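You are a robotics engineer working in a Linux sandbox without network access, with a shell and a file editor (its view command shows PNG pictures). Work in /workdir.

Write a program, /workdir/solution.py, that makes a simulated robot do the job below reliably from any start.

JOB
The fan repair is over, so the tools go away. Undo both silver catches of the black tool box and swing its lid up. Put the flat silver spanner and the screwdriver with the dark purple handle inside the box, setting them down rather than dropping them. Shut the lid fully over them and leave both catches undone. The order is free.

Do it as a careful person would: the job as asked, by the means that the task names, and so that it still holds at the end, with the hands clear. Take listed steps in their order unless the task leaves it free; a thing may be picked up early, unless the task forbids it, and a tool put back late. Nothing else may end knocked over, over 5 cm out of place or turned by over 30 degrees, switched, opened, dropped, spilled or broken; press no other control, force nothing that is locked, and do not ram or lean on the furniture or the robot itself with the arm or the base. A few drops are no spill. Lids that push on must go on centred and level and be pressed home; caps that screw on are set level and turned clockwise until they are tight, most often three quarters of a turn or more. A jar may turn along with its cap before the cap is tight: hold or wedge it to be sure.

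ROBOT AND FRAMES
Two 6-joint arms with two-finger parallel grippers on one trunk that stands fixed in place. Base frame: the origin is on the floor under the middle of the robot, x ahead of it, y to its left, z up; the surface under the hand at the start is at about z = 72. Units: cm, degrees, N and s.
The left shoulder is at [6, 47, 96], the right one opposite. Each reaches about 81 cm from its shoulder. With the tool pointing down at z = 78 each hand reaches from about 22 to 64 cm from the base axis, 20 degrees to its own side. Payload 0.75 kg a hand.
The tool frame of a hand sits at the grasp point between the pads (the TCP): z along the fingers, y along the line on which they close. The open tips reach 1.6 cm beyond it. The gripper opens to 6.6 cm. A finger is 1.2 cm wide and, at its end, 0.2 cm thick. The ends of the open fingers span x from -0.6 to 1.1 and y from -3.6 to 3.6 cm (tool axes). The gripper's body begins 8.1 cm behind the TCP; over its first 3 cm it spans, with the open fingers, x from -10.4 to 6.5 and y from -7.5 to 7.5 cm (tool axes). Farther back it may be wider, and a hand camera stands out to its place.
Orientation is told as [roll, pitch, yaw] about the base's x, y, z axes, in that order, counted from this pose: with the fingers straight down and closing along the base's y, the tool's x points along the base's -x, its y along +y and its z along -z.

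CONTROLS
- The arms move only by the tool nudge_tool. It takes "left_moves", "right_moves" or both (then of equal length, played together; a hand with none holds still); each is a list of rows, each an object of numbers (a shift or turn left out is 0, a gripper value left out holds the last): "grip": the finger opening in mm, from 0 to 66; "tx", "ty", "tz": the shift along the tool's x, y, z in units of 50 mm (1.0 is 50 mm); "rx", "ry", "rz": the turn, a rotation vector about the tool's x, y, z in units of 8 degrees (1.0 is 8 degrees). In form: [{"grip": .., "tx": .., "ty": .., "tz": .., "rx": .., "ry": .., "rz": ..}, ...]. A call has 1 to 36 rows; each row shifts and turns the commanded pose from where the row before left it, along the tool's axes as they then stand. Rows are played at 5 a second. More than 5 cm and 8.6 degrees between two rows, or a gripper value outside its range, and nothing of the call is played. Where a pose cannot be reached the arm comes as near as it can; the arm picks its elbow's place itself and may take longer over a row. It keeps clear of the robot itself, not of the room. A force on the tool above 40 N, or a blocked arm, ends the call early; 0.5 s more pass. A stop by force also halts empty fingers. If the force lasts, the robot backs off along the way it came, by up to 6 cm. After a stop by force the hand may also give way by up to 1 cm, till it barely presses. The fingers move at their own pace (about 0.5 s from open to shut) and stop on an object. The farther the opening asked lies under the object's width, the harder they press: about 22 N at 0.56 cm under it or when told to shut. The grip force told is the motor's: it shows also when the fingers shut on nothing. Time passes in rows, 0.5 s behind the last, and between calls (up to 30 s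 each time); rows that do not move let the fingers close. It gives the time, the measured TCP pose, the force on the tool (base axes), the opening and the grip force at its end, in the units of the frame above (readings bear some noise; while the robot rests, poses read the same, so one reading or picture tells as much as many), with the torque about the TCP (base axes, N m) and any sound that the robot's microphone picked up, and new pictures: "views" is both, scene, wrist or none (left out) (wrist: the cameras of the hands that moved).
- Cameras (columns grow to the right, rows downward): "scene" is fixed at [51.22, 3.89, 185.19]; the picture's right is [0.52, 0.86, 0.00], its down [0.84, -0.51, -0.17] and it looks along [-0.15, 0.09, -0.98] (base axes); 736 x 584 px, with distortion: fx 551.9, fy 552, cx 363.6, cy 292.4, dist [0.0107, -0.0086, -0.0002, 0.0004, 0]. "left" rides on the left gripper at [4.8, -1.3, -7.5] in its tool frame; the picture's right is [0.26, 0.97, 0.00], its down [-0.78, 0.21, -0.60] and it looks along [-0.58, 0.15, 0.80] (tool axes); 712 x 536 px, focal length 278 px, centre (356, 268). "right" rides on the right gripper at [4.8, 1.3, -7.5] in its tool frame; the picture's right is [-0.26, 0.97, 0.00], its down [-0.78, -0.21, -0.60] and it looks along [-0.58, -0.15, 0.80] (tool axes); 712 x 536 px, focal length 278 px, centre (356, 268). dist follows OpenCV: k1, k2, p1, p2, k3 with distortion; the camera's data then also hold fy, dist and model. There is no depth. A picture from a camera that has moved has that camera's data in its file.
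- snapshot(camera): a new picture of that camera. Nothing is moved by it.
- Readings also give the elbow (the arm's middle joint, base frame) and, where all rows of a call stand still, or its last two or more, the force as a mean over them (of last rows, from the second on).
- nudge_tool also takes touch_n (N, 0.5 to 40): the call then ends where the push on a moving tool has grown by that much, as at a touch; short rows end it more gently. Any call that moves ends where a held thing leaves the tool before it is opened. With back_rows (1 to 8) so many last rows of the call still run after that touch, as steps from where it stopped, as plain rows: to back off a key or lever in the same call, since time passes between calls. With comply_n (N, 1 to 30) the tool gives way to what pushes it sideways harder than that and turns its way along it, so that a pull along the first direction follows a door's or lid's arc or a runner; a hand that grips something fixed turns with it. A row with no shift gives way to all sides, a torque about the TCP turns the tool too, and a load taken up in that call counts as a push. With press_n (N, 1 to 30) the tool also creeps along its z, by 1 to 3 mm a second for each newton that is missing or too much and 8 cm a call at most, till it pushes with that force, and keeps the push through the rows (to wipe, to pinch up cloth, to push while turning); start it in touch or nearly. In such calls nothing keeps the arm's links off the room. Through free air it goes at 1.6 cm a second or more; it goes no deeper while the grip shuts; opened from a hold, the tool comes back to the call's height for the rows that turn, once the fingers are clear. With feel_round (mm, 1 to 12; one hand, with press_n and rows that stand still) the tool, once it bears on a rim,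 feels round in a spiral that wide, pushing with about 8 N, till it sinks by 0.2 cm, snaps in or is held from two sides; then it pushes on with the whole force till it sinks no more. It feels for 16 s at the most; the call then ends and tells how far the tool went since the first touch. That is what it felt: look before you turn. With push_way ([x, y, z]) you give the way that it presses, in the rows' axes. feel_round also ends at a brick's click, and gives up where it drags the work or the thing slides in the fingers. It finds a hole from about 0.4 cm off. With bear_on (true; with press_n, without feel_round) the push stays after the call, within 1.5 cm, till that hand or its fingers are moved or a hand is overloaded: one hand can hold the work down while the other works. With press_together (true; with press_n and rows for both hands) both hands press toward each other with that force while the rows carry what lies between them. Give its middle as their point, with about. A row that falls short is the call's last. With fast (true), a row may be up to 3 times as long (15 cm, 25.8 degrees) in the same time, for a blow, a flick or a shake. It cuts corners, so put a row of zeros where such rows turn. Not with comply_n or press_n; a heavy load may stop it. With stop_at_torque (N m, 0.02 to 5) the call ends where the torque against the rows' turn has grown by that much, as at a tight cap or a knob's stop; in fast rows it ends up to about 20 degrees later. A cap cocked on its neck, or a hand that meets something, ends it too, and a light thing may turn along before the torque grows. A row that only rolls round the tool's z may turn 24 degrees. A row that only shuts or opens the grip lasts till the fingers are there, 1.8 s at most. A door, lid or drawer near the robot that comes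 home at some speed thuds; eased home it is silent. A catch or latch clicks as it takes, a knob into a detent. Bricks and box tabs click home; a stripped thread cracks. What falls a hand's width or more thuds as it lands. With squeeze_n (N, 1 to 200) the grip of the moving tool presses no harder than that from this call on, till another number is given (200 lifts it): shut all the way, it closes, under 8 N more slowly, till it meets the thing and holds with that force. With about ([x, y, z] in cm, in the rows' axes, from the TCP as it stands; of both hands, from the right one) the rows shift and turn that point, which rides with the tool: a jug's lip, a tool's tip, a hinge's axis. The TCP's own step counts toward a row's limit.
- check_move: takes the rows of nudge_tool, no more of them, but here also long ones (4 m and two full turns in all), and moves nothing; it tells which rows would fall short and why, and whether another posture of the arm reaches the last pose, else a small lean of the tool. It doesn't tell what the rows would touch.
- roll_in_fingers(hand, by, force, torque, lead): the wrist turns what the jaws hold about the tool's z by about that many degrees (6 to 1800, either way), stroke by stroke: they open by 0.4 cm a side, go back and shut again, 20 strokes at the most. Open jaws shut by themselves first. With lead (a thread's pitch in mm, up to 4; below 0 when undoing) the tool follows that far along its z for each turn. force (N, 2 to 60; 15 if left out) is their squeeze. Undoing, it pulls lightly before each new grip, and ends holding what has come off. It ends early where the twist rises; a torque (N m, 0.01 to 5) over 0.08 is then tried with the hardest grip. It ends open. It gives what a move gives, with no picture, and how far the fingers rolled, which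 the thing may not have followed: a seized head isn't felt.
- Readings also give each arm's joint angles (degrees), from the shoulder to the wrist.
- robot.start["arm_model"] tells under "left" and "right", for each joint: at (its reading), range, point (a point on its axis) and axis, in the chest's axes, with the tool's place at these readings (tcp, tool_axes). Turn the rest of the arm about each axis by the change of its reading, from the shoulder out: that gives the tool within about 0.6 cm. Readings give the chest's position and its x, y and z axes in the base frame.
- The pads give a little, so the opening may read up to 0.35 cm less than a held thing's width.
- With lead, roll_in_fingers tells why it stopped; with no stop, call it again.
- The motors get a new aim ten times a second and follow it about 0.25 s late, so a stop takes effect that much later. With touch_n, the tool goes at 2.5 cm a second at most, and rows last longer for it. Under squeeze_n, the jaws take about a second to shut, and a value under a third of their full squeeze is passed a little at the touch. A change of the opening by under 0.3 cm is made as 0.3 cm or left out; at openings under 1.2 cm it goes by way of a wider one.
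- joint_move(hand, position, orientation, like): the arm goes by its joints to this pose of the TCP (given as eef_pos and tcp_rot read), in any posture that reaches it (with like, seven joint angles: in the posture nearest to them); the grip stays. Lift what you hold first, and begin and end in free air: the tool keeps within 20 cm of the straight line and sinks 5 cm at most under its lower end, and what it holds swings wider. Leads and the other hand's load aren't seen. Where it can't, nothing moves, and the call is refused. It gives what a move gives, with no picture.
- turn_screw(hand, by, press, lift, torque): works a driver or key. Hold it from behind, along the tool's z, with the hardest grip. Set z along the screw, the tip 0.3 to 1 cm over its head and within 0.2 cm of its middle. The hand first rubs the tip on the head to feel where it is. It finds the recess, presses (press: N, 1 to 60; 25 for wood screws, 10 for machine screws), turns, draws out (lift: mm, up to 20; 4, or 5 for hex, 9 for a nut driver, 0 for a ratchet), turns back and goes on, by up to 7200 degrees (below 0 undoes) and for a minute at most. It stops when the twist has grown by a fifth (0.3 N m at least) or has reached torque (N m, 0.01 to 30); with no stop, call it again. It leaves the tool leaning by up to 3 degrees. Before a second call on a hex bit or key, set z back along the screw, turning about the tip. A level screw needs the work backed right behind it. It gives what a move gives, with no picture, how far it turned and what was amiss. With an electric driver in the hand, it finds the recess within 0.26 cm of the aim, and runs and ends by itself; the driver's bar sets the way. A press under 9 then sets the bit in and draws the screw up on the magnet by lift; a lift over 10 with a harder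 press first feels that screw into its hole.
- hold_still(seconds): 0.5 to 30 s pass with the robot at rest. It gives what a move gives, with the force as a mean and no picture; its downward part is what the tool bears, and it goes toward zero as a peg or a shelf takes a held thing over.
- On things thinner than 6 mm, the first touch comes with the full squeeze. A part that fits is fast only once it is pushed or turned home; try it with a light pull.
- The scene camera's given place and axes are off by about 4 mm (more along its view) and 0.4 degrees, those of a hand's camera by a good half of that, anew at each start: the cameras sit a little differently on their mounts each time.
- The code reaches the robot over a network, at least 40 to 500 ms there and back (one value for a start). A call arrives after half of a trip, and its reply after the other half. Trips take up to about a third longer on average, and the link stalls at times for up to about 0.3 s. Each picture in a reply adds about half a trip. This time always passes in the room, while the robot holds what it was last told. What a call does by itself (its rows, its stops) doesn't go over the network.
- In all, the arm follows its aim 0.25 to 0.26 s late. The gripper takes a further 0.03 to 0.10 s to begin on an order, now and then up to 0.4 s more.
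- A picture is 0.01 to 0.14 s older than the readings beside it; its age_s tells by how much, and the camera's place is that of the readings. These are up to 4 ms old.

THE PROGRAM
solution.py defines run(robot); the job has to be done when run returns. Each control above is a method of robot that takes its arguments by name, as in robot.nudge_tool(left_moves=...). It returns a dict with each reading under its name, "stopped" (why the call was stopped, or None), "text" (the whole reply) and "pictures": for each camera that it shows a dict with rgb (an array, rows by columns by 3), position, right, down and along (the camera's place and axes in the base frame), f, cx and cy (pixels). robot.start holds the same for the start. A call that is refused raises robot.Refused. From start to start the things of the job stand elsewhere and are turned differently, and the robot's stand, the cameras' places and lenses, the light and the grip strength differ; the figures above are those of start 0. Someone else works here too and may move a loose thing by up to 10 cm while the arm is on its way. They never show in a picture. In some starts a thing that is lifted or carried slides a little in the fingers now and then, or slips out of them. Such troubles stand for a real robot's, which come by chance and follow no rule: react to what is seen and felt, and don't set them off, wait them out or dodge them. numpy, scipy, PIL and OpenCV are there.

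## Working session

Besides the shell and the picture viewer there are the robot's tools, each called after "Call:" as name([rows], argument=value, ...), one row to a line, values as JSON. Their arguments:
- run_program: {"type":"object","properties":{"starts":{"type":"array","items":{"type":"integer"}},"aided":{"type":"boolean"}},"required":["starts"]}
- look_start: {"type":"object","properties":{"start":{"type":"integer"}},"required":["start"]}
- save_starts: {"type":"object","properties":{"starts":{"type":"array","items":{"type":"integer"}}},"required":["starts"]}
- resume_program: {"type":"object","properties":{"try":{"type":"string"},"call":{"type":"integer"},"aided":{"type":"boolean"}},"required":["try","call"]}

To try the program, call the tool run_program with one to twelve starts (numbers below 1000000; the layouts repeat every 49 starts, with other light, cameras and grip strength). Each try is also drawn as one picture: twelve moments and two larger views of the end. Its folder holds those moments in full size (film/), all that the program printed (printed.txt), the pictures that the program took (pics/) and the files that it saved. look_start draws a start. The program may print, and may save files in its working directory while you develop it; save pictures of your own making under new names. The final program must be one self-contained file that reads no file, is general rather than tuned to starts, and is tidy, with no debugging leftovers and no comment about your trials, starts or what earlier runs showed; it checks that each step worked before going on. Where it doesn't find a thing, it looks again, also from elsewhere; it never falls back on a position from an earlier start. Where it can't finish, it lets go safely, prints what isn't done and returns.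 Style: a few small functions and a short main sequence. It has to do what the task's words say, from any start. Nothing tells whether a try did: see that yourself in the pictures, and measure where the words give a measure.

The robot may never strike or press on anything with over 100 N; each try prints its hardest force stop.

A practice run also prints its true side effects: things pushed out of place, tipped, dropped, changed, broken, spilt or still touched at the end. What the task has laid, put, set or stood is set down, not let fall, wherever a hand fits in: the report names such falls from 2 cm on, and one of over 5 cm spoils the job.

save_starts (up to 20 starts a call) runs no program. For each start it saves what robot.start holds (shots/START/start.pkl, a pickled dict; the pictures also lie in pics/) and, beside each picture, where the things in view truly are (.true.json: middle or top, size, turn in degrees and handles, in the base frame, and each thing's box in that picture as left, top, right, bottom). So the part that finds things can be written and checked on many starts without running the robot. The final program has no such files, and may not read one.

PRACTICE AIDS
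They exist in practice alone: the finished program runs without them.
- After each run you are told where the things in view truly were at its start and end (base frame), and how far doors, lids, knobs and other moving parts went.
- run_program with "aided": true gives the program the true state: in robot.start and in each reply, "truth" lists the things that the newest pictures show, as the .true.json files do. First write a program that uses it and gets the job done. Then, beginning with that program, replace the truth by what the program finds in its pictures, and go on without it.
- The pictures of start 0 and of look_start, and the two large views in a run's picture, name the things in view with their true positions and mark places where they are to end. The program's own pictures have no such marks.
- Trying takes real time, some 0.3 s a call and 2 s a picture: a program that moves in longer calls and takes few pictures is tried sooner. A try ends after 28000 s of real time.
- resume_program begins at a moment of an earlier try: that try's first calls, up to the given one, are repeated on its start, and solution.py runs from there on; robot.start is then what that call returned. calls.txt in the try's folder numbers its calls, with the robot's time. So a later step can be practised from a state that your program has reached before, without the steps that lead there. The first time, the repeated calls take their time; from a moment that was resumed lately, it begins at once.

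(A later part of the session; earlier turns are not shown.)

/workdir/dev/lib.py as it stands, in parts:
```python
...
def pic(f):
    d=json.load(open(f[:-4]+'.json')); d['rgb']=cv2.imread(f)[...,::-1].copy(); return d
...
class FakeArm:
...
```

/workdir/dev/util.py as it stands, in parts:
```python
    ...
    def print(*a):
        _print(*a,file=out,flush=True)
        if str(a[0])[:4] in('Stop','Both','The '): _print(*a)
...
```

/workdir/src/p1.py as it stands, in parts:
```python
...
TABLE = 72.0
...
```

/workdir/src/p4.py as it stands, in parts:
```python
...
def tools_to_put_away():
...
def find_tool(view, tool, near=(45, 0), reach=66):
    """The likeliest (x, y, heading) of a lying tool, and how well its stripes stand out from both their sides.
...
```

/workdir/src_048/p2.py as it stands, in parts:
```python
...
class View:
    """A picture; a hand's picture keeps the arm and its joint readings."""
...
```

```bash
cd /workdir; cat mont.py; cat crop.py; cat dev/lib.py; cat dev/util.py; cat mk.sh; cat dev/e20.py
```

```text
import sys,cv2,numpy as np
def mont(ims,cols,scale=1.0,labels=None):
    ims=[cv2.resize(i,None,fx=scale,fy=scale,interpolation=cv2.INTER_AREA if scale<1 else cv2.INTER_CUBIC) for i in ims]
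    h=max(i.shape[0] for i in ims);w=max(i.shape[1] for i in ims)
    rows=(len(ims)+cols-1)//cols
    M=np.zeros((rows*h,cols*w,3),np.uint8)
    for k,i in enumerate(ims):
        if labels: 
            i=i.copy();cv2.putText(i,str(labels[k]),(4,16),0,0.55,(0,255,255),2)
        M[k//cols*h:k//cols*h+i.shape[0],k%cols*w:k%cols*w+i.shape[1]]=i
    return M
if __name__=='__main__':
    out,cols,scale=sys.argv[1],int(sys.argv[2]),float(sys.argv[3])
    fs=sys.argv[4:]
    cv2.imwrite(out,mont([cv2.imread(f) for f in fs],cols,scale,[f.replace('/pics','').replace('.png','')[-22:] for f in fs]))
import cv2,numpy as np,sys
from mont import mont
def crop(f,x0,y0,x1,y1,s=4,g=1.0,grid=20):
    im=cv2.imread(f) if isinstance(f,str) else f
    c=im[y0:y1,x0:x1]
    c=(255*(c/255.)**g).astype(np.uint8)
    c=cv2.resize(c,None,fx=s,fy=s,interpolation=cv2.INTER_CUBIC)
    for x in range((x0//grid+1)*grid,x1,grid):
        X=int((x-x0+.5)*s); cv2.line(c,(X,0),(X,8),(0,255,255),1); cv2.putText(c,str(x),(X-12,20),0,.38,(0,255,255),1)
    for y in range((y0//grid+1)*grid,y1,grid):
        Y=int((y-y0+.5)*s); cv2.line(c,(0,Y),(8,Y),(0,255,255),1); cv2.putText(c,str(y),(10,Y+4),0,.38,(0,255,255),1)
    return c
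import sys,time,json,glob,os
sys.path.insert(0,'/workdir')
exec(''.join(open(f).read() for f in sorted(glob.glob('/workdir/src/p*.py')))+open('/workdir/dev/util.py').read())
from mont import mont
def load(run):
    b,log=pickle.load(open(run+'/log.pkl','rb'))
    class R: start={'left_joint angles':[0]*7,'right_joint angles':[0]*7}
    arms={h:Arm(R,h) for h in('left','right')}; V=[]
    for l in log:
        a=arms.get(l['h'])
        if l.get('close'): continue
        if a: a.reply={a.hand+'_joint angles':np.insert(l['q'],2,0)}
        V.append(View(l['pic'],a))
    return b,list(arms.values()),V
def shot(n):
    s=pickle.load(open(f'/workdir/shots/{n}/start.pkl','rb')); th={t['name']:t for t in json.load(open(f'/workdir/shots/{n}/pics/000_scene.true.json'))['things']}
    return s,th
def dots(v,P,col,im=None,r=12):
    im=(255*(v.rgb[...,::-1]/255)**.7).astype(np.uint8) if im is None else im
    for p in P:
        if abs(p).max()<2000: cv2.circle(im,tuple(np.round(p*16).astype(int).tolist()),r,col,-1,cv2.LINE_AA,4)
    return im
def tri(P,i,a,j,b):
    a=turned(P[i],a); b=turned(P[j],b); d=P[j,:3,3]-P[i,:3,3]
    n=np.cross(a,b); t=(np.cross(d,b)*n).sum(1)/(n*n).sum(1); return P[i,:3,3]+a*t[:,None],np.linalg.norm(n,axis=1)
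def pic(f):
    d=json.load(open(f[:-4]+'.json')); d['rgb']=cv2.imread(f)[...,::-1].copy(); return d
def st(f): return pickle.load(open(f,'rb'))[0]
def sview(f,s):
    v=View(pic(f)); v.pose=s['scene_pose']; return v
class FakeArm:
    def __bool__(s): return True
def views_of(run):
    out=[]
    for d in pickle.load(open(f'/workdir/runs/{run}/views.pkl','rb')):
        v=View.__new__(View); v.rgb,v.lens,v.pose=d['rgb'],d['lens'],d['pose']; v.arm=FakeArm() if d['hand'] else None; v.d=d
        v.logs=np.log(cv2.GaussianBlur(v.rgb.astype(np.float32),(0,0),0.7)+4); v.warmth,v.light=v.logs[...,0]-v.logs[...,2],v.logs.mean(-1); out.append(v)
    return out
def overlay(v,b,lid,k=2):
    B=flat_pose(b); P=outline(place(inverse(B),v.pose[None,:3,3])[0],lid,24)[0]; px=v.pixels(place(B,P)); lo=np.maximum(px.min(0)-20,0).astype(int); hi=(px.max(0)+20).astype(int)
    im=cv2.resize(dots(v,[],0)[lo[1]:hi[1],lo[0]:hi[0]],None,fx=k,fy=k,interpolation=cv2.INTER_CUBIC)
    return dots(v,(px-lo+.5)*k-.5,(0,255,0),im,12)
def topim(v,F,r):
    l=top_view(v,F,r); return (255*np.clip(np.exp(np.nan_to_num(l))/np.nanpercentile(np.exp(l),98),0,1)**.6).astype(np.uint8)[::-1].transpose(1,2,0).copy()

import pickle
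np.set_printoptions(precision=2, suppress=True, linewidth=190)
def truth(r): return {x['name']:x for x in r['truth']}
def true_box(th):
    l,r,p=[np.array(th[k]['pivot']) for k in ('left tool box catch','right tool box catch','tool box lid')]
    c=((l+r)/2+p)/2; a=(l-r)[:2]; n=((l+r)/2-p)[:2]
    return np.array([c[0],c[1],np.degrees(np.angle(complex(*n)+complex(*a)*1j))])
def save_state(b,name):
    pickle.dump(({k:([(t.spot,t.stowed) for t in v] if k=='tools' else v) for k,v in vars(b).items() if k not in('robot','arms')},[{k:({kk:vv for kk,vv in v.items() if kk not in('pictures','truth')} if k=='reply' else v) for k,v in vars(a).items() if k!='robot'} for a in b.arms]),open(name+'.pkl','wb'))
    print('saved',name,'t',max(a.reply['t'] for a in b.arms))
def load_state(robot,name):
    b=Bench(robot); d,A=pickle.load(open(name,'rb'))
    for t,s in zip(b.tools,d.pop('tools',[])): t.spot,t.stowed=s if isinstance(s,tuple) else (s,False)
    vars(b).update(d)
    for a,x in zip(b.arms,A): vars(a).update(x)
    return b
def state(r):
    if 'truth' not in r: return ''
    th=truth(r); return ' '.join([f"{k[:5] if 'catch' in k else 'lid'} {v['now']}" for k,v in th.items() if 'now' in v]+[f"{k[-5:]} {v['centre']} {v['yaw']} t{v['tilt']}" for k,v in th.items() if k in('tool box','spanner','cross-head screwdriver')])
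def show(b,arm,tag,goal=None):
    B=inverse(flat_pose(b.box)); r=arm.reply
    tip=(B@arm.tool@PAD)[:3,3]; e='' if goal is None else tip-(B@link_poses(arm.side,goal)[2]@PAD)[:3,3]
    print(tag,arm.hand[0],'t',r['t'],'tip',tip,'err',e,'F',B[:3,:3]@r[arm.hand+'_force'],'gap',arm.gap,state(r),arm.heard,r['stopped'] or '')
def short(r):
    if 'truth' not in r: return ''
    th=truth(r); o=[f"{k[:1] if 'catch' in k else 'lid'} {v['now']}" for k,v in th.items() if 'now' in v and 'tool box' in k]
    return ' '.join(o+[f"{k[-3:]} {v['centre']} {v['yaw']} t{v['tilt']}" for k,v in th.items() if k in('tool box',)])
def tools_state(r):
    if 'truth' not in r: return ''
    return ' '.join(f"{k[-3:]} {v['centre']} {v['yaw']} t{v['tilt']}" for k,v in truth(r).items() if k in('spanner','cross-head screwdriver'))
LOG=[]; LAST={}
def logview(tag,b,v): 
    if v: LOG.append(dict(tag=tag,box=b.box,lid=b.lid,rgb=v.rgb,lens=v.lens,pose=v.pose,hand=v.arm and v.arm.hand,spots=[t.spot for t in b.tools])); pickle.dump(LOG,open('views.pkl','wb'))
_print=print
def trace():
    global print
    out=open('trace.txt','w')
    def print(*a):
        _print(*a,file=out,flush=True)
        if str(a[0])[:4] in('Stop','Both','The '): _print(*a)
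    import sys,time
    global find_tool, next_carry, hand_view, calibrate
    cal=calibrate
    def calibrate(arms,views,*a):
        r=cal(arms,views,*a); print('cal',len(views),r,[x.errors[:6].round(1) for x in arms]); return r
    play=Arm.play; look=Bench.look; ft=find_tool; nc=next_carry; hv=hand_view
    def p(self,points,free,**o):
        h=len(self.heard); g=self.gap; ok=play(self,points,free,**o); r=self.reply; who=sys._getframe(2).f_code.co_name
        for k,v in (truth(r) if 'truth' in r else {}).items():
            if 'centre' in v and 'box ' not in k:
                c=np.array(v['centre']); held=k in('spanner','cross-head screwdriver') and (g<4.6 or self.gap<4.6) and np.linalg.norm(c-self.tool[:3,3])<12
                if k in LAST and not held and np.linalg.norm(c-LAST[k])>(3 if k=='tool box' else 1.5): print('MOVED',k,LAST[k],c,who,r['t'])
                LAST[k]=c
        if 'out of reach' in r['text']: print('SHORT',who,r['t'],len(points),[l[60:170] for l in r['text'].splitlines() if 'out of reach' in l])
        if not ok: print('TEXT',[l for l in r['text'].splitlines() if 'row' in l or '_force' in l and l.startswith(self.hand)],self.joints.round())
        if not free or not ok or len(self.heard)>h or (who!='settle' and abs(points[:,6]).max()==0 and abs(g-self.gap)>0.3):
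            e=(self.tool@PAD)[:3,3]-(link_poses(self.side,points[-1,:6])[2]@PAD)[:3,3]
            print('  ',who,self.hand[0],r['t'],'err',e.round(1),'gap',self.gap,tools_state(r) if who in('take_up','set_down','come_down','travel') else short(r),self.heard[h:],'' if ok else 'NOT OK %s'%r['stopped'])
        return ok
    def l(self):
        o=self.box,self.lid; v=look(self)
        if corner_shift(o[0],self.box)>0.4 or o[1]!=self.lid: print(' look',self.box,self.lid,[round(float(find_box(v,s,self.box,3,6)[1]),2) for s in(SHUT,OPEN)])
        if self.lid==OPEN: logview('look',self,v)
        return v
    def f(view,tool,*a):
        s=ft(view,tool,*a); print(' find',tool.name[:3],view.arm and view.arm.hand[0],s[0] if s[0] is None else s[0].round(1),round(float(s[1]),2)); return s
    def n(b,tool,view):
        t=time.time(); r=nc(b,tool,view); s=r[0]
        print(' next' if r[1] or b.lid else ' wait',tool.name[:3],s and '%s %s %d -> %s %d %d'%(s[0].hand[0],s[1],s[2],s[3][:3,3].round(1),angle_of(s[3][1,0],s[3][0,0]),s[4]),'%.0fs'%(time.time()-t)); return r
    def h(b,*a):
        v=hv(b,*a); logview('hand',b,v); return v
    Arm.play=p; Bench.look=l; find_tool=f; next_carry=n; hand_view=h
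    def wrap(i,name,step):
        def g(b):
            step(b); save_state(b,'s%d'%i); print('==',name,b.box)
        return name,g
    STEPS[:]=[wrap(i,*x) for i,x in enumerate(STEPS)]
def resume(robot,path):
    global Bench
    b=load_state(robot,path); B=Bench; i=int(path[-5]); del STEPS[:i+1]; Bench=lambda robot:b; _run(robot)
_run=run
#!/bin/bash
cd /workdir; cat src/p*.py dev/util.py dev/$1.py > solution.py; python -m py_compile solution.py
def run(robot):
    trace(); _run(robot)
```

```bash
cd /workdir; ls runs/054_start229/pics/*.png | sed 's/.*\///' | tr '\n' ' '; echo; ls runs/054_start229/film; cd runs/054_start229/pics; python ../../../mont.py /workdir/v/m.png 3 0.8 050_right.png 067_right.png 069_scene.png 107_scene.png 109_left.png 121_scene.png
```

```text
000_left.png 000_right.png 000_scene.png 004_scene.png 005_left.png 007_left.png 008_left.png 010_left.png 011_left.png 013_left.png 014_left.png 018_left.png 019_left.png 021_left.png 025_right.png 026_right.png 028_right.png 029_right.png 031_right.png 033_right.png 035_right.png 036_right.png 038_right.png 040_right.png 044_scene.png 045_scene.png 046_scene.png 047_scene.png 048_scene.png 049_scene.png 050_right.png 067_right.png 069_scene.png 072_scene.png 081_scene.png 083_scene.png 091_scene.png 092_scene.png 093_scene.png 094_scene.png 095_scene.png 097_scene.png 107_scene.png 108_scene.png 109_left.png 121_scene.png 122_left.png 124_right.png 127_left.png 129_right.png 132_scene.png 133_scene.png 134_right.png 153_right.png 156_scene.png 157_scene.png 158_right.png 160_scene.png 161_scene.png 163_scene.png 171_scene.png 172_scene.png 173_scene.png 174_scene.png 175_scene.png 176_right.png 179_left.png 183_right.png 185_scene.png 186_scene.png 187_left.png 189_right.png 190_right.png 192_scene.png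 193_scene.png 195_scene.png 204_scene.png 205_scene.png 206_right.png 207_right.png 209_left.png 211_right.png 214_scene.png 215_scene.png 216_right.png 218_scene.png 
00_0s.png
01_78s.png
02_118s.png
03_224s.png
04_325s.png
05_398s.png
06_472s.png
07_515s.png
08_566s.png
09_646s.png
10_683s.png
11_721s.png
```

View /workdir/v/m.png

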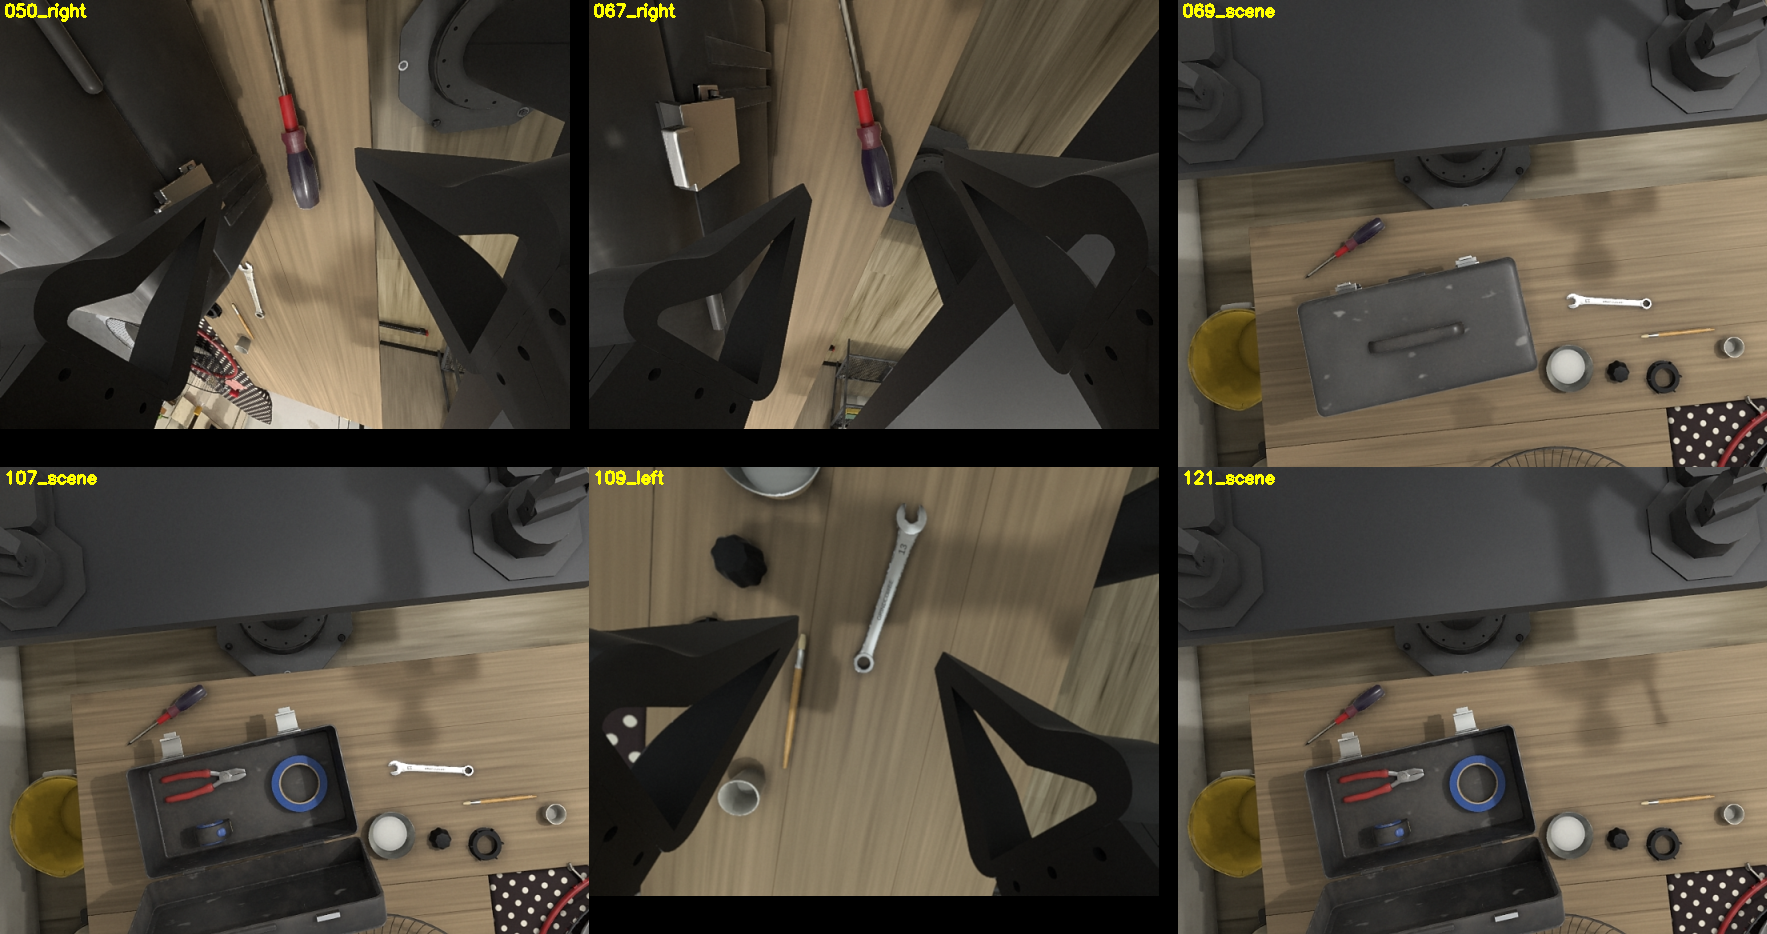

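```bash
cd /workdir; grep -n snapshot runs/054_start229/calls.txt | awk '{printf "%s@%s ",$1,$2}'; echo; head -3 runs/054_start229/calls.txt; cd runs/054_start229/pics; for f in 107_scene 108_scene 109_left 121_scene 122_left; do echo $f; cat $f.json | tr -d '\n ' | cut -c1-400; echo; done; cd ../film;  python ../../../mont.py /workdir/v/m.png 3 0.8 04_325s.png 05_398s.png 06_472s.png ../pics/122_left.png ../pics/124_right.png ../pics/127_left.png
```

```text
3:3@5.5 29:29@111.7 30:30@112.0 31:31@116.6 32:32@117.7 33:33@118.9 34:34@130.7 50:50@186.7 52:52@199.0 60:60@219.1 62:62@224.1 69:69@241.0 70:70@241.3 71:71@241.6 72:72@252.4 73:73@258.9 75:75@266.5 83:83@307.8 84:84@308.3 95:95@343.2 104:104@384.6 105:105@398.2 126:126@449.3 127:127@449.7 130:130@458.9 131:131@472.2 133:133@479.3 140:140@514.5 141:141@514.7 142:142@515.0 143:143@515.2 144:144@515.4 153:153@553.9 154:154@565.7 160:160@591.4 161:161@596.5 163:163@604.4 171:171@645.9 172:172@646.3 180:180@682.6 181:181@695.0 184:184@704.3 
1 1.6 s nudge_tool
2 5.4 s nudge_tool
3 5.5 s snapshot
107_scene
{"position":[40.4,-0.4,188.74],"right":[0.1041,0.9946,0.0],"down":[0.993,-0.1039,-0.0555],"along":[-0.0552,0.0058,-0.9985],"f":702.4,"cx":363.6,"cy":292.4,"fy":702.6,"dist":[0.0107,-0.0086,-0.0002,0.0004,0],"model":"radial","age_s":0.07}

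108_scene
{"position":[40.4,-0.4,188.74],"right":[0.1041,0.9946,0.0],"down":[0.993,-0.1039,-0.0555],"along":[-0.0552,0.0058,-0.9985],"f":702.4,"cx":363.6,"cy":292.4,"fy":702.6,"dist":[0.0107,-0.0086,-0.0002,0.0004,0],"model":"radial","age_s":0.094}

109_left
{"position":[53.99,32.95,96.51],"right":[-0.9669,-0.2223,0.1251],"down":[-0.2054,0.9694,0.1346],"along":[-0.1512,0.1044,-0.983],"f":278.1,"cx":356.0,"cy":268.0,"age_s":0.017}

121_scene
{"position":[40.4,-0.4,188.74],"right":[0.1041,0.9946,0.0],"down":[0.993,-0.1039,-0.0555],"along":[-0.0552,0.0058,-0.9985],"f":702.4,"cx":363.6,"cy":292.4,"fy":702.6,"dist":[0.0107,-0.0086,-0.0002,0.0004,0],"model":"radial","age_s":0.105}

122_left
{"position":[42.65,36.01,101.65],"right":[0.1735,0.9359,-0.3065],"down":[0.8007,0.0471,0.5972],"along":[0.5733,-0.349,-0.7412],"f":278.1,"cx":356.0,"cy":268.0,"age_s":0.026}
```

View /workdir/v/m.png

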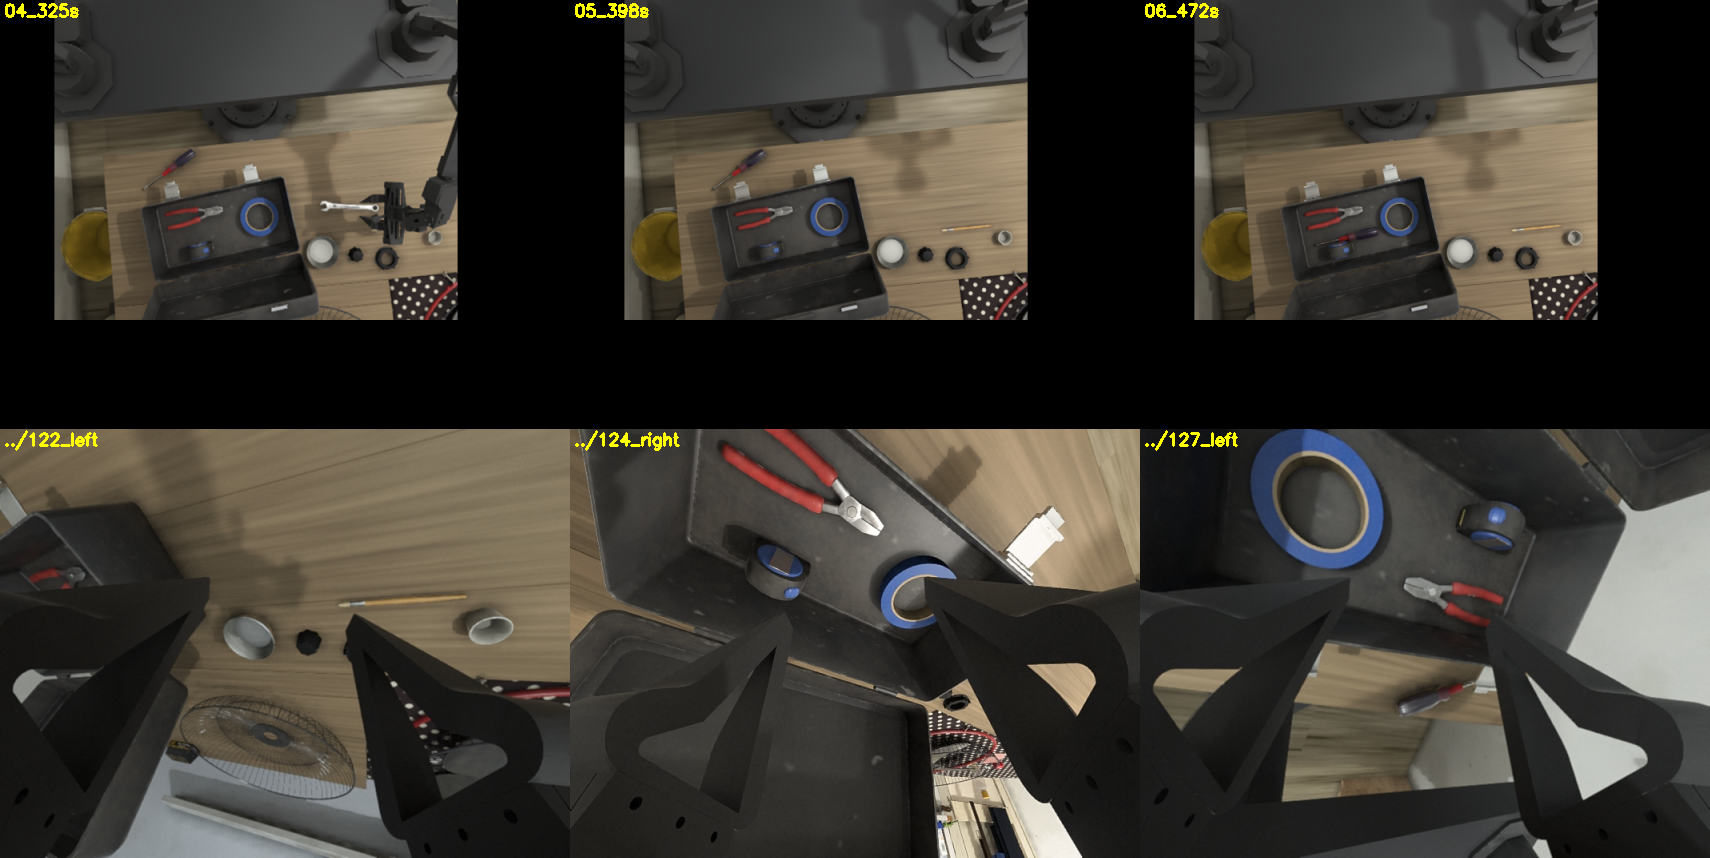

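```bash
cd /workdir; sed -n 84,96p runs/054_start229/calls.txt; cat > solution.py <<'E'
def run(robot):
    r=robot.start
    print(r['text'][:1500])
    r=robot.nudge_tool(left_moves=[{}],views='both')
    print(r['left_finger_gap'],r['left_grip_force'],r['left_eef_pos'],r['left_tcp_rot'])
    print([t for t in r['truth'] if 'spanner' in t['name']])
E
```

```text
84 308.3 s snapshot
85 323.7 s nudge_tool
86 325.4 s nudge_tool
87 328.0 s nudge_tool
88 329.2 s nudge_tool
89 331.4 s nudge_tool
90 332.8 s nudge_tool
91 333.9 s nudge_tool
92 335.1 s nudge_tool
93 338.3 s nudge_tool
94 343.1 s nudge_tool
95 343.2 s snapshot
96 348.2 s nudge_tool
```

Call:
resume_program(try="054_start229", call=93, aided=true)

```text
start 229: the program ran to its end; ended at 339 s after 1 calls; force stops 0; side effects: spanner is still touched; picture: runs/055_start229/film.png
truly, at the start (base frame, cm): left tool box catch middle [39.4, -1.5, 84.3], turned to 0.0 degrees (shut 0.0, open 100.0); right tool box catch middle [42.0, -23.7, 84.3], turned to 0.0 degrees (shut 0.0, open 100.0); tool box lid middle [51.8, -11.3, 88.7], turned to -0.0 degrees (shut 0.0, open 105.0); spanner middle [50.8, 26.7, 72.4], turned -98.0 degrees; tool box middle [51.9, -11.3, 78.1], turned -83.0 degrees; cross-head screwdriver middle [35.0, -3.9, 73.5], turned -90.0 degrees
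truly, at the end (base frame, cm): left tool box catch middle [38.2, -1.6, 81.4], turned to 100.0 degrees (shut 0.0, open 100.0); right tool box catch middle [40.9, -23.9, 81.4], turned to 100.0 degrees (shut 0.0, open 100.0); tool box lid middle [69.4, -9.2, 93.8], turned to 105.0 degrees (shut 0.0, open 105.0); spanner middle [52.2, 33.5, 82.7], turned -112.0 degrees; tool box middle [52.0, -11.3, 78.1], turned -83.0 degrees; cross-head screwdriver middle [34.7, -26.3, 73.3], turned -59.0 degrees; spinner nut middle [65.0, 27.0, 73.3], turned -90.0 degrees; grease brush middle [58.4, 40.0, 72.4], turned -90.0 degrees; steel parts dish middle [63.0, 17.0, 73.3], turned -90.0 degrees; guard nut middle [67.0, 36.0, 72.8], turned -90.0 degrees; small oil cup middle [62.0, 50.0, 73.4], turned -90.0 degrees; masking tape middle [50.8, -0.3, 73.6], turned 97.0 degrees; rim ring clip middle [74.4, 53.4, 72.7], turned to 80.0 degrees (shut 0.0, open 80.0)
truly, parts that move: left tool box catch turns from 0 (shut) to 100 (open) degrees: 0 at the start, 0 to 100 on the way, 100 at the end; right tool box catch turns from 0 (shut) to 100 (open) degrees: 0 at the start, 0 to 100 on the way, 100 at the end; tool box lid turns from 0 (shut) to 105 (open) degrees: -0 at the start, -0 to 105 on the way, 105 at the end; rim ring clip turns from 0 (shut) to 80 (open) degrees: 80 at the start, 80 to 80 on the way, 80 at the end
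t: 338.3
left_eef_pos: [51.13, 27.57, 87.24]
left_tcp_rot: [2.3, 32.5, 84.8]
left_force: [-0.8, 0.1, -10.5]
left_mean force: [-0.48, 0.33, -9.71]
left_torque: [-0.05, -0.39, 0.29]
left_finger_gap: 0.72
left_grip_force: 23.7
left_joint angles: [10.7, 32.6, 0.0, 85.2, 36.1, 66.2, 78.7]
left_elbow: [26.78, 43.09, 118.1]
right_eef_pos: [28.6, -53.32, 115.53]
right_tcp_rot: [-2.5, -0.7, -3.8]
right_force: [3.6, -0.5, 0.9]
right_mean force: [4.1, -0.96, 1.14]
right_torque: [-0.06, -0.06, 0.01]
right_finger_gap: 4.03
right_grip_force: 0.0
right_joint angles: [-13.6, -21.4, 0.0, 93.2, -2.5, 107.1, -10.6]
right_elbow: [0.7, -45.68, 126.1]
left joints allow a turn about the tool's z of: [250.0, -90.0]
chest position: [-0.03, 0.0, 96.0]
chest axes: [[1.0, 0.0, 0.0], [0.0, 1.0, 0.0], [0.0, 0.0, 1.0]]
0.72 24.0 [51.15, 27.56, 87.28] [2.3, 32.5, 84.8]
[{'name': 'spanner', 'centre': [52.2, 33.5, 82.7], 'size': [17.4, 3.0, 0.9], 'yaw': -112.0, 'tilt': 22, 'foot_top_z': [79.1, 86.4], 'handles': [[52.1, 33.4, 82.7]]}]
```

```bash
cd /workdir; for s in 48 45 245 43; do echo == $s; cat runs/054_start$s/printed.txt; grep -n snapshot runs/054_start$s/calls.txt | awk '{printf "%s@%s ",$1,$2}' | sed 's/[0-9]*://g'; echo; ls runs/054_start$s/pics/*.png | sed 's/.*\///;s/.png//;s/_\(.\).*/\1/' | tail -n +25 | tr '\n' ' '; echo; done; cd runs/054_start48/pics; python ../../../mont.py /workdir/v/m.png 3 0.8 113_left.png 116_scene.png 117_left.png 136_left.png 139_scene.png 140_right.png
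```

```text
== 48
Stopped: the spanner could not be brought into the box. Not done: put the tools in, shut the lid.
3@9.9 28@110.7 29@110.9 30@115.3 31@116.4 32@117.6 33@124.8 35@138.2 46@162.1 48@167.0 55@184.2 56@184.5 57@184.8 58@192.2 59@198.8 61@205.2 67@241.3 68@241.9 91@310.5 111@372.9 114@391.5 129@465.8 132@479.9 144@533.4 158@565.2 164@592.9 165@600.3 185@655.5 186@656.0 189@668.3 190@676.0 192@682.7 200@717.8 201@718.2 202@718.5 203@718.7 204@719.1 207@730.2 208@737.1 214@762.9 215@769.4 218@779.3 225@816.8 226@817.2 230@831.1 231@838.8 245@904.2 248@917.7 252@931.4 
043s 044s 045s 046s 047s 048s 051s 064s 066s 074s 075s 076s 077s 078s 080s 088s 089s 090l 113l 116s 117l 136l 139s 140r 142s 143r 145l 148r 150l 153r 156l 160s 161r 163s 164r 165r 167l 170r 173l 176s 177r 191s 192r 193r 195l 197s 198s 199r 217r 219s 220s 221l 223s 224s 226s 234s 235s 236s 237s 238s 239r 241s 242s 243l 245r 246r 248s 249s 252s 259s 260s 261r 262r 264s 265s 266l 268r 269r 271l 273r 277l 280s 281r 283s 284r 285r 287s 
== 45
Not done: the spanner slipped into the box and could not be laid down anew.
Both tools are in the box, the lid is shut and the catches are undone.
3@6.5 29@110.5 30@110.9 31@115.8 32@116.9 33@118.2 34@127.3 36@142.1 46@165.7 48@170.8 53@186.5 54@186.8 55@187.2 56@196.3 57@204.5 59@211.3 66@246.6 67@247.1 84@300.3 85@313.0 103@373.9 123@435.7 144@498.6 145@499.2 148@519.8 151@547.9 153@554.6 162@588.5 163@588.9 
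045s 046s 047s 048s 049s 050s 053s 065s 067s 073s 074s 075s 076s 077s 079s 088s 089s 090l 107l 109s 110s 111l 128l 131s 132l 151l 153s 155r 174r 176s 177s 178r 180s 181r 184s 186s 196s 197s 
== 245
Both tools are in the box, the lid is shut and the catches are undone.
3@5.7 29@107.6 30@107.9 31@112.5 32@113.6 33@114.8 34@123.4 54@186.6 56@199.5 63@218.8 65@223.8 71@240.2 72@240.5 73@240.7 74@249.2 75@256.2 77@262.6 83@296.2 84@296.6 103@354.3 122@405.2 123@405.7 143@468.0 161@519.5 162@519.9 164@526.8 171@559.1 172@559.3 
045s 046s 047s 048s 049s 050s 053l 072l 075s 078s 086s 088s 095s 096s 097s 098s 099s 101s 109s 110s 111l 129l 132s 133r 151r 153s 154s 155l 174l 176s 177r 193r 195s 196s 198s 206s 207s 
== 43
Stopped: the tool box is out of reach. Not done: shut the lid.
3@10.3 27@118.9 28@119.5 29@123.9 30@125.2 31@126.7 32@131.1 34@142.2 44@166.1 46@172.5 57@197.9 58@198.4 59@199.0 60@203.6 61@208.1 63@215.9 70@258.1 71@258.9 90@311.6 100@343.3 119@400.9 120@401.6 138@463.7 139@464.4 
042s 043s 044s 045s 046s 047s 050s 062s 064s 077s 078s 079s 080s 081s 083s 092s 093s 094l 112l 115s 116l 126s 127l 145l 147s 148s 149r 166r 168s 169s 
```

View /workdir/v/m.png

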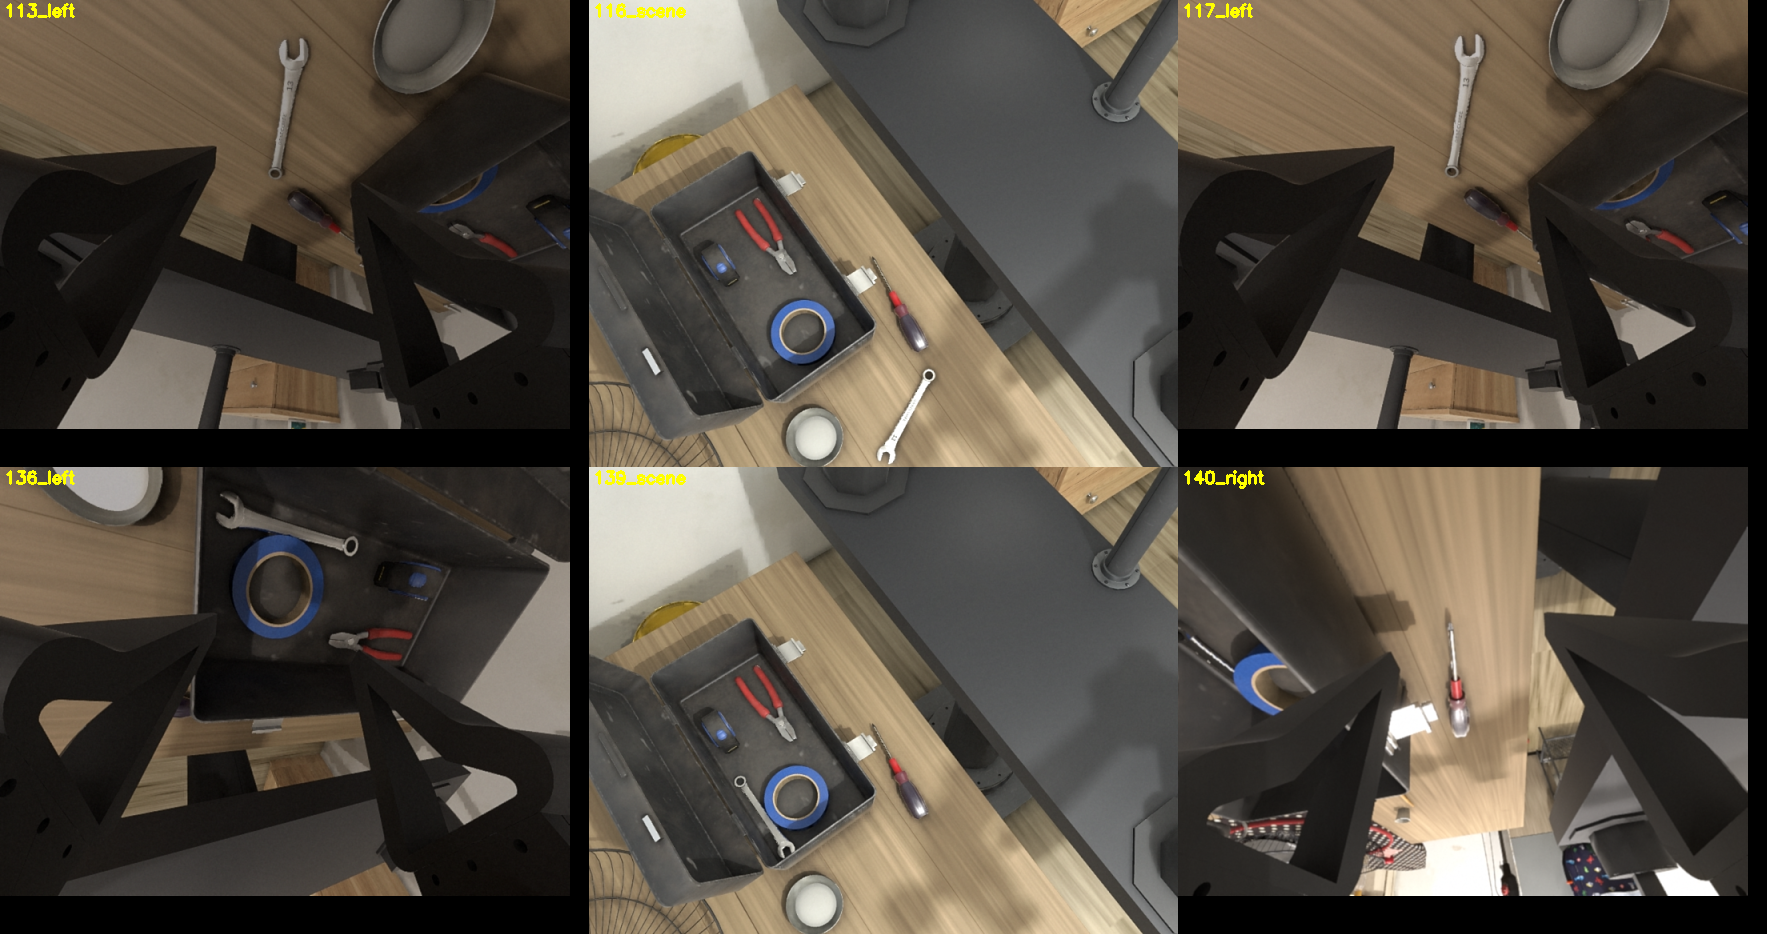

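```bash
cd /workdir; sed -n 67,133p runs/054_start48/calls.txt | awk '{printf "%s@%s%s ",$1,$2,($4=="snapshot"?"S":"")}'; echo; for f in 090_left 113_left 117_left 136_left 140_right; do cat runs/054_start48/pics/$f.json | tr -d '\n ' | cut -c1-60; echo; done; cd runs/054_start45/pics; python ../../../mont.py /workdir/v/m.png 3 0.8 090_left.png 107_left.png 128_left.png 151_left.png 153_scene.png 184_scene.png
```

```text
67@241.3S 68@241.9S 69@256.6 70@258.6 71@261.2 72@262.4 73@263.5 74@265.7 75@267.1 76@268.3 77@269.5 78@272.7 79@277.9 80@280.5 81@281.7 82@283.9 83@286.9 84@292.1 85@294.7 86@296.9 87@299.1 88@302.3 89@304.1 90@310.4 91@310.5S 92@323.3 93@325.2 94@327.6 95@329.8 96@331.2 97@332.4 98@333.6 99@336.7 100@341.6 101@344.2 102@345.4 103@347.6 104@350.5 105@352.7 106@360.1 107@361.7 108@362.9 109@365.6 110@372.7 111@372.9S 112@385.5 113@391.4 114@391.5S 115@397.6 116@402.8 117@408.9 118@415.3 119@420.3 120@425.5 121@432.3 122@439.3 123@442.9 124@446.6 125@454.0 126@456.0 127@463.6 128@465.8 129@465.8S 130@475.7 131@479.8 132@479.9S 133@484.6 
{"position":[54.69,26.99,100.53],"right":[0.5429,-0.8311,-0.

{"position":[54.86,27.28,100.06],"right":[0.543,-0.8289,-0.1

{"position":[54.52,27.18,100.26],"right":[0.5417,-0.8316,-0.

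{"position":[53.83,9.92,100.39],"right":[0.2121,-0.93,0.3003

{"position":[29.93,-15.38,94.58],"right":[-0.944,0.2875,0.16
```

View /workdir/v/m.png

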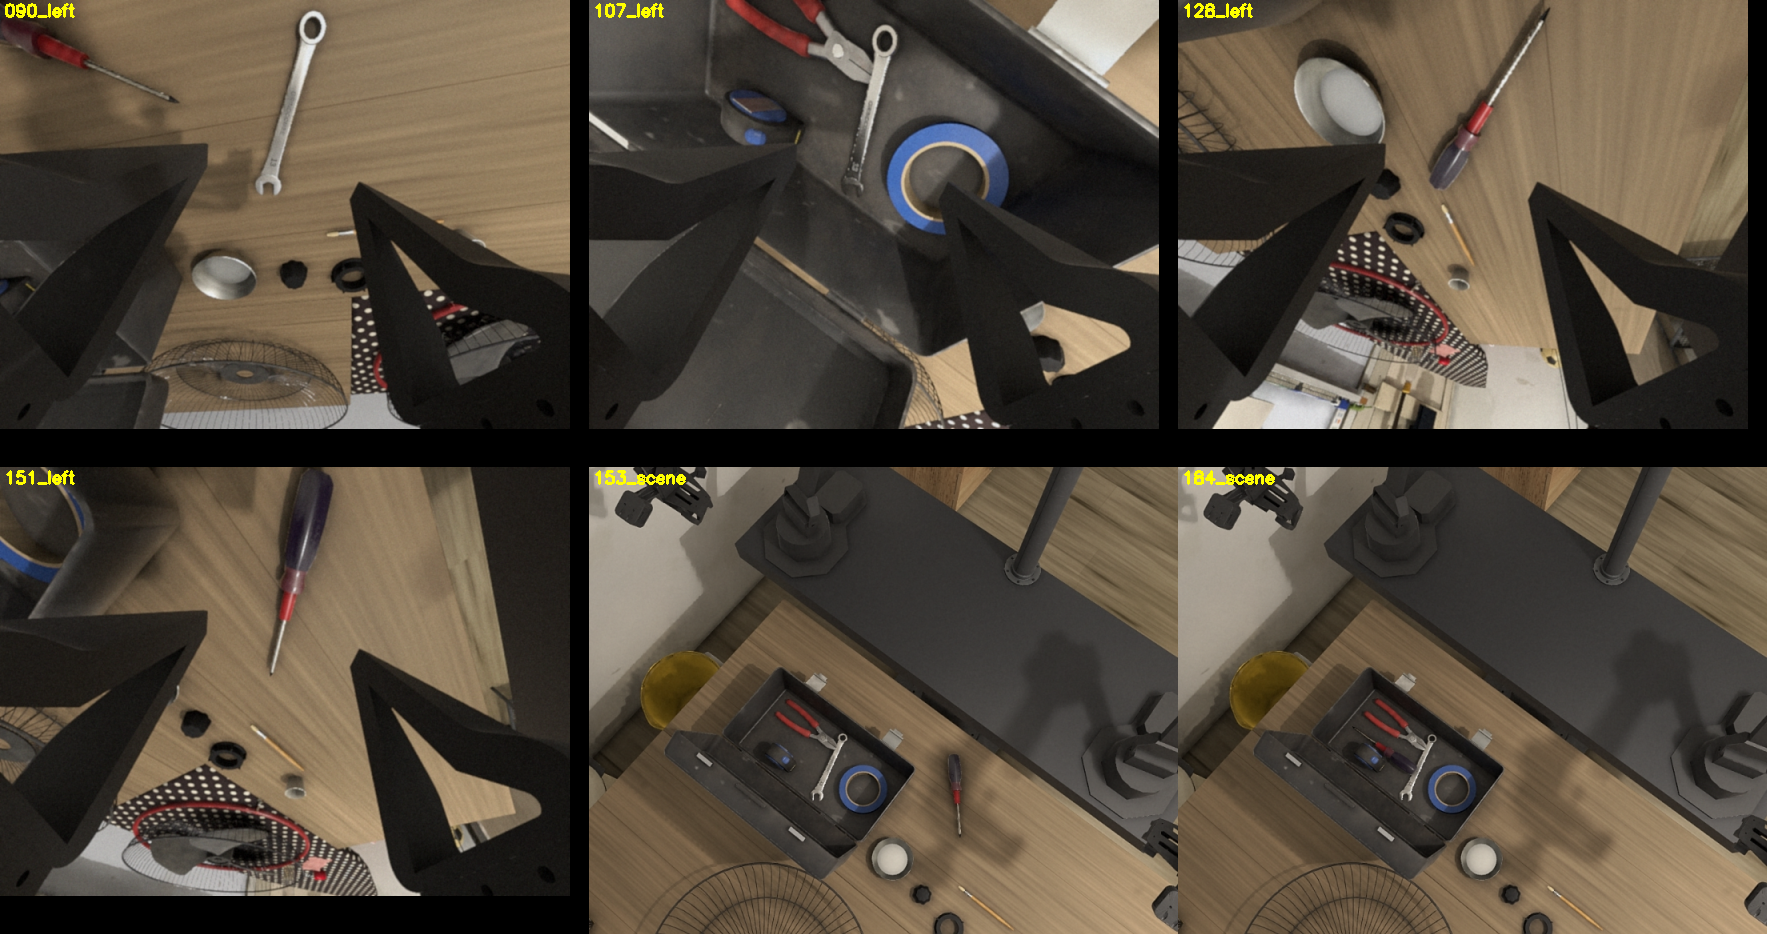

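```bash
cd /workdir; cat > dev/t40.py <<'E'
exec(open('/workdir/dev/lib.py').read())
def go(run,name,near=None,level=TABLE):
    v=View(pic(f'/workdir/runs/{run}/pics/{name}.png'))
    if 'scene' not in name: v.arm=FakeArm()
    t=tools_to_put_away()[0]; t.level=level
    if near is not None:
        t.spot=np.array(near,float); r=find_tool(v,t,t.spot,22)
    else: r=find_tool(v,t)
    print(run,name,near,r[0].round(1),round(r[1],2))
for n in('109_scene','110_scene','153_scene','176_scene','177_scene','180_scene','184_scene'):
    go('054_start45',n)
go('054_start45','109_scene',(48,-5,0))
go('054_start45','107_left',(48,-5,0))
for n in('139_scene','142_scene','160_scene'):
    go('054_start48',n); go('054_start48',n,(57.4,-.8,93))
go('054_start48','136_left',(57.4,-.8,93))
go('054_start48','136_left',(52,3,93))
E
python dev/t40.py; cd runs/054_start45/pics; python ../../../mont.py /workdir/v/m.png 3 0.8 109_scene.png 111_left.png 131_scene.png 174_right.png 178_right.png 181_right.png
```

```text
054_start45 109_scene None [46.3 -8.7 15. ] 0.79
054_start45 110_scene None [46.3 -8.7 15. ] 0.79
054_start45 153_scene None [46.1 -8.8 15. ] 0.79
054_start45 176_scene None [47.2 -8.2 18. ] 0.73
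054_start45 177_scene None [ 46.7  -8.4 198. ] 0.73
054_start45 180_scene None [ 46.1  -8.8 195. ] 0.73
054_start45 184_scene None [47.2 -8.2 18. ] 0.73
054_start45 109_scene (48, -5, 0) [48.1 -7.9 21. ] 1.07
054_start45 107_left (48, -5, 0) [30.6  6.4 81. ] 0.64
054_start48 139_scene None [57.9  1.7 93. ] 0.28
054_start48 139_scene (57.4, -0.8, 93) [57.9 -0.3 93. ] 0.45
054_start48 142_scene None [57.9  1.7 93. ] 0.28
054_start48 142_scene (57.4, -0.8, 93) [57.9 -0.3 93. ] 0.45
054_start48 160_scene None [57.9  1.7 93. ] 0.28
054_start48 160_scene (57.4, -0.8, 93) [57.9 -0.3 93. ] 0.45
054_start48 136_left (57.4, -0.8, 93) [57.4  0.4 90. ] 1.02
054_start48 136_left (52, 3, 93) [30.3 -4.1 87. ] 0.66
```

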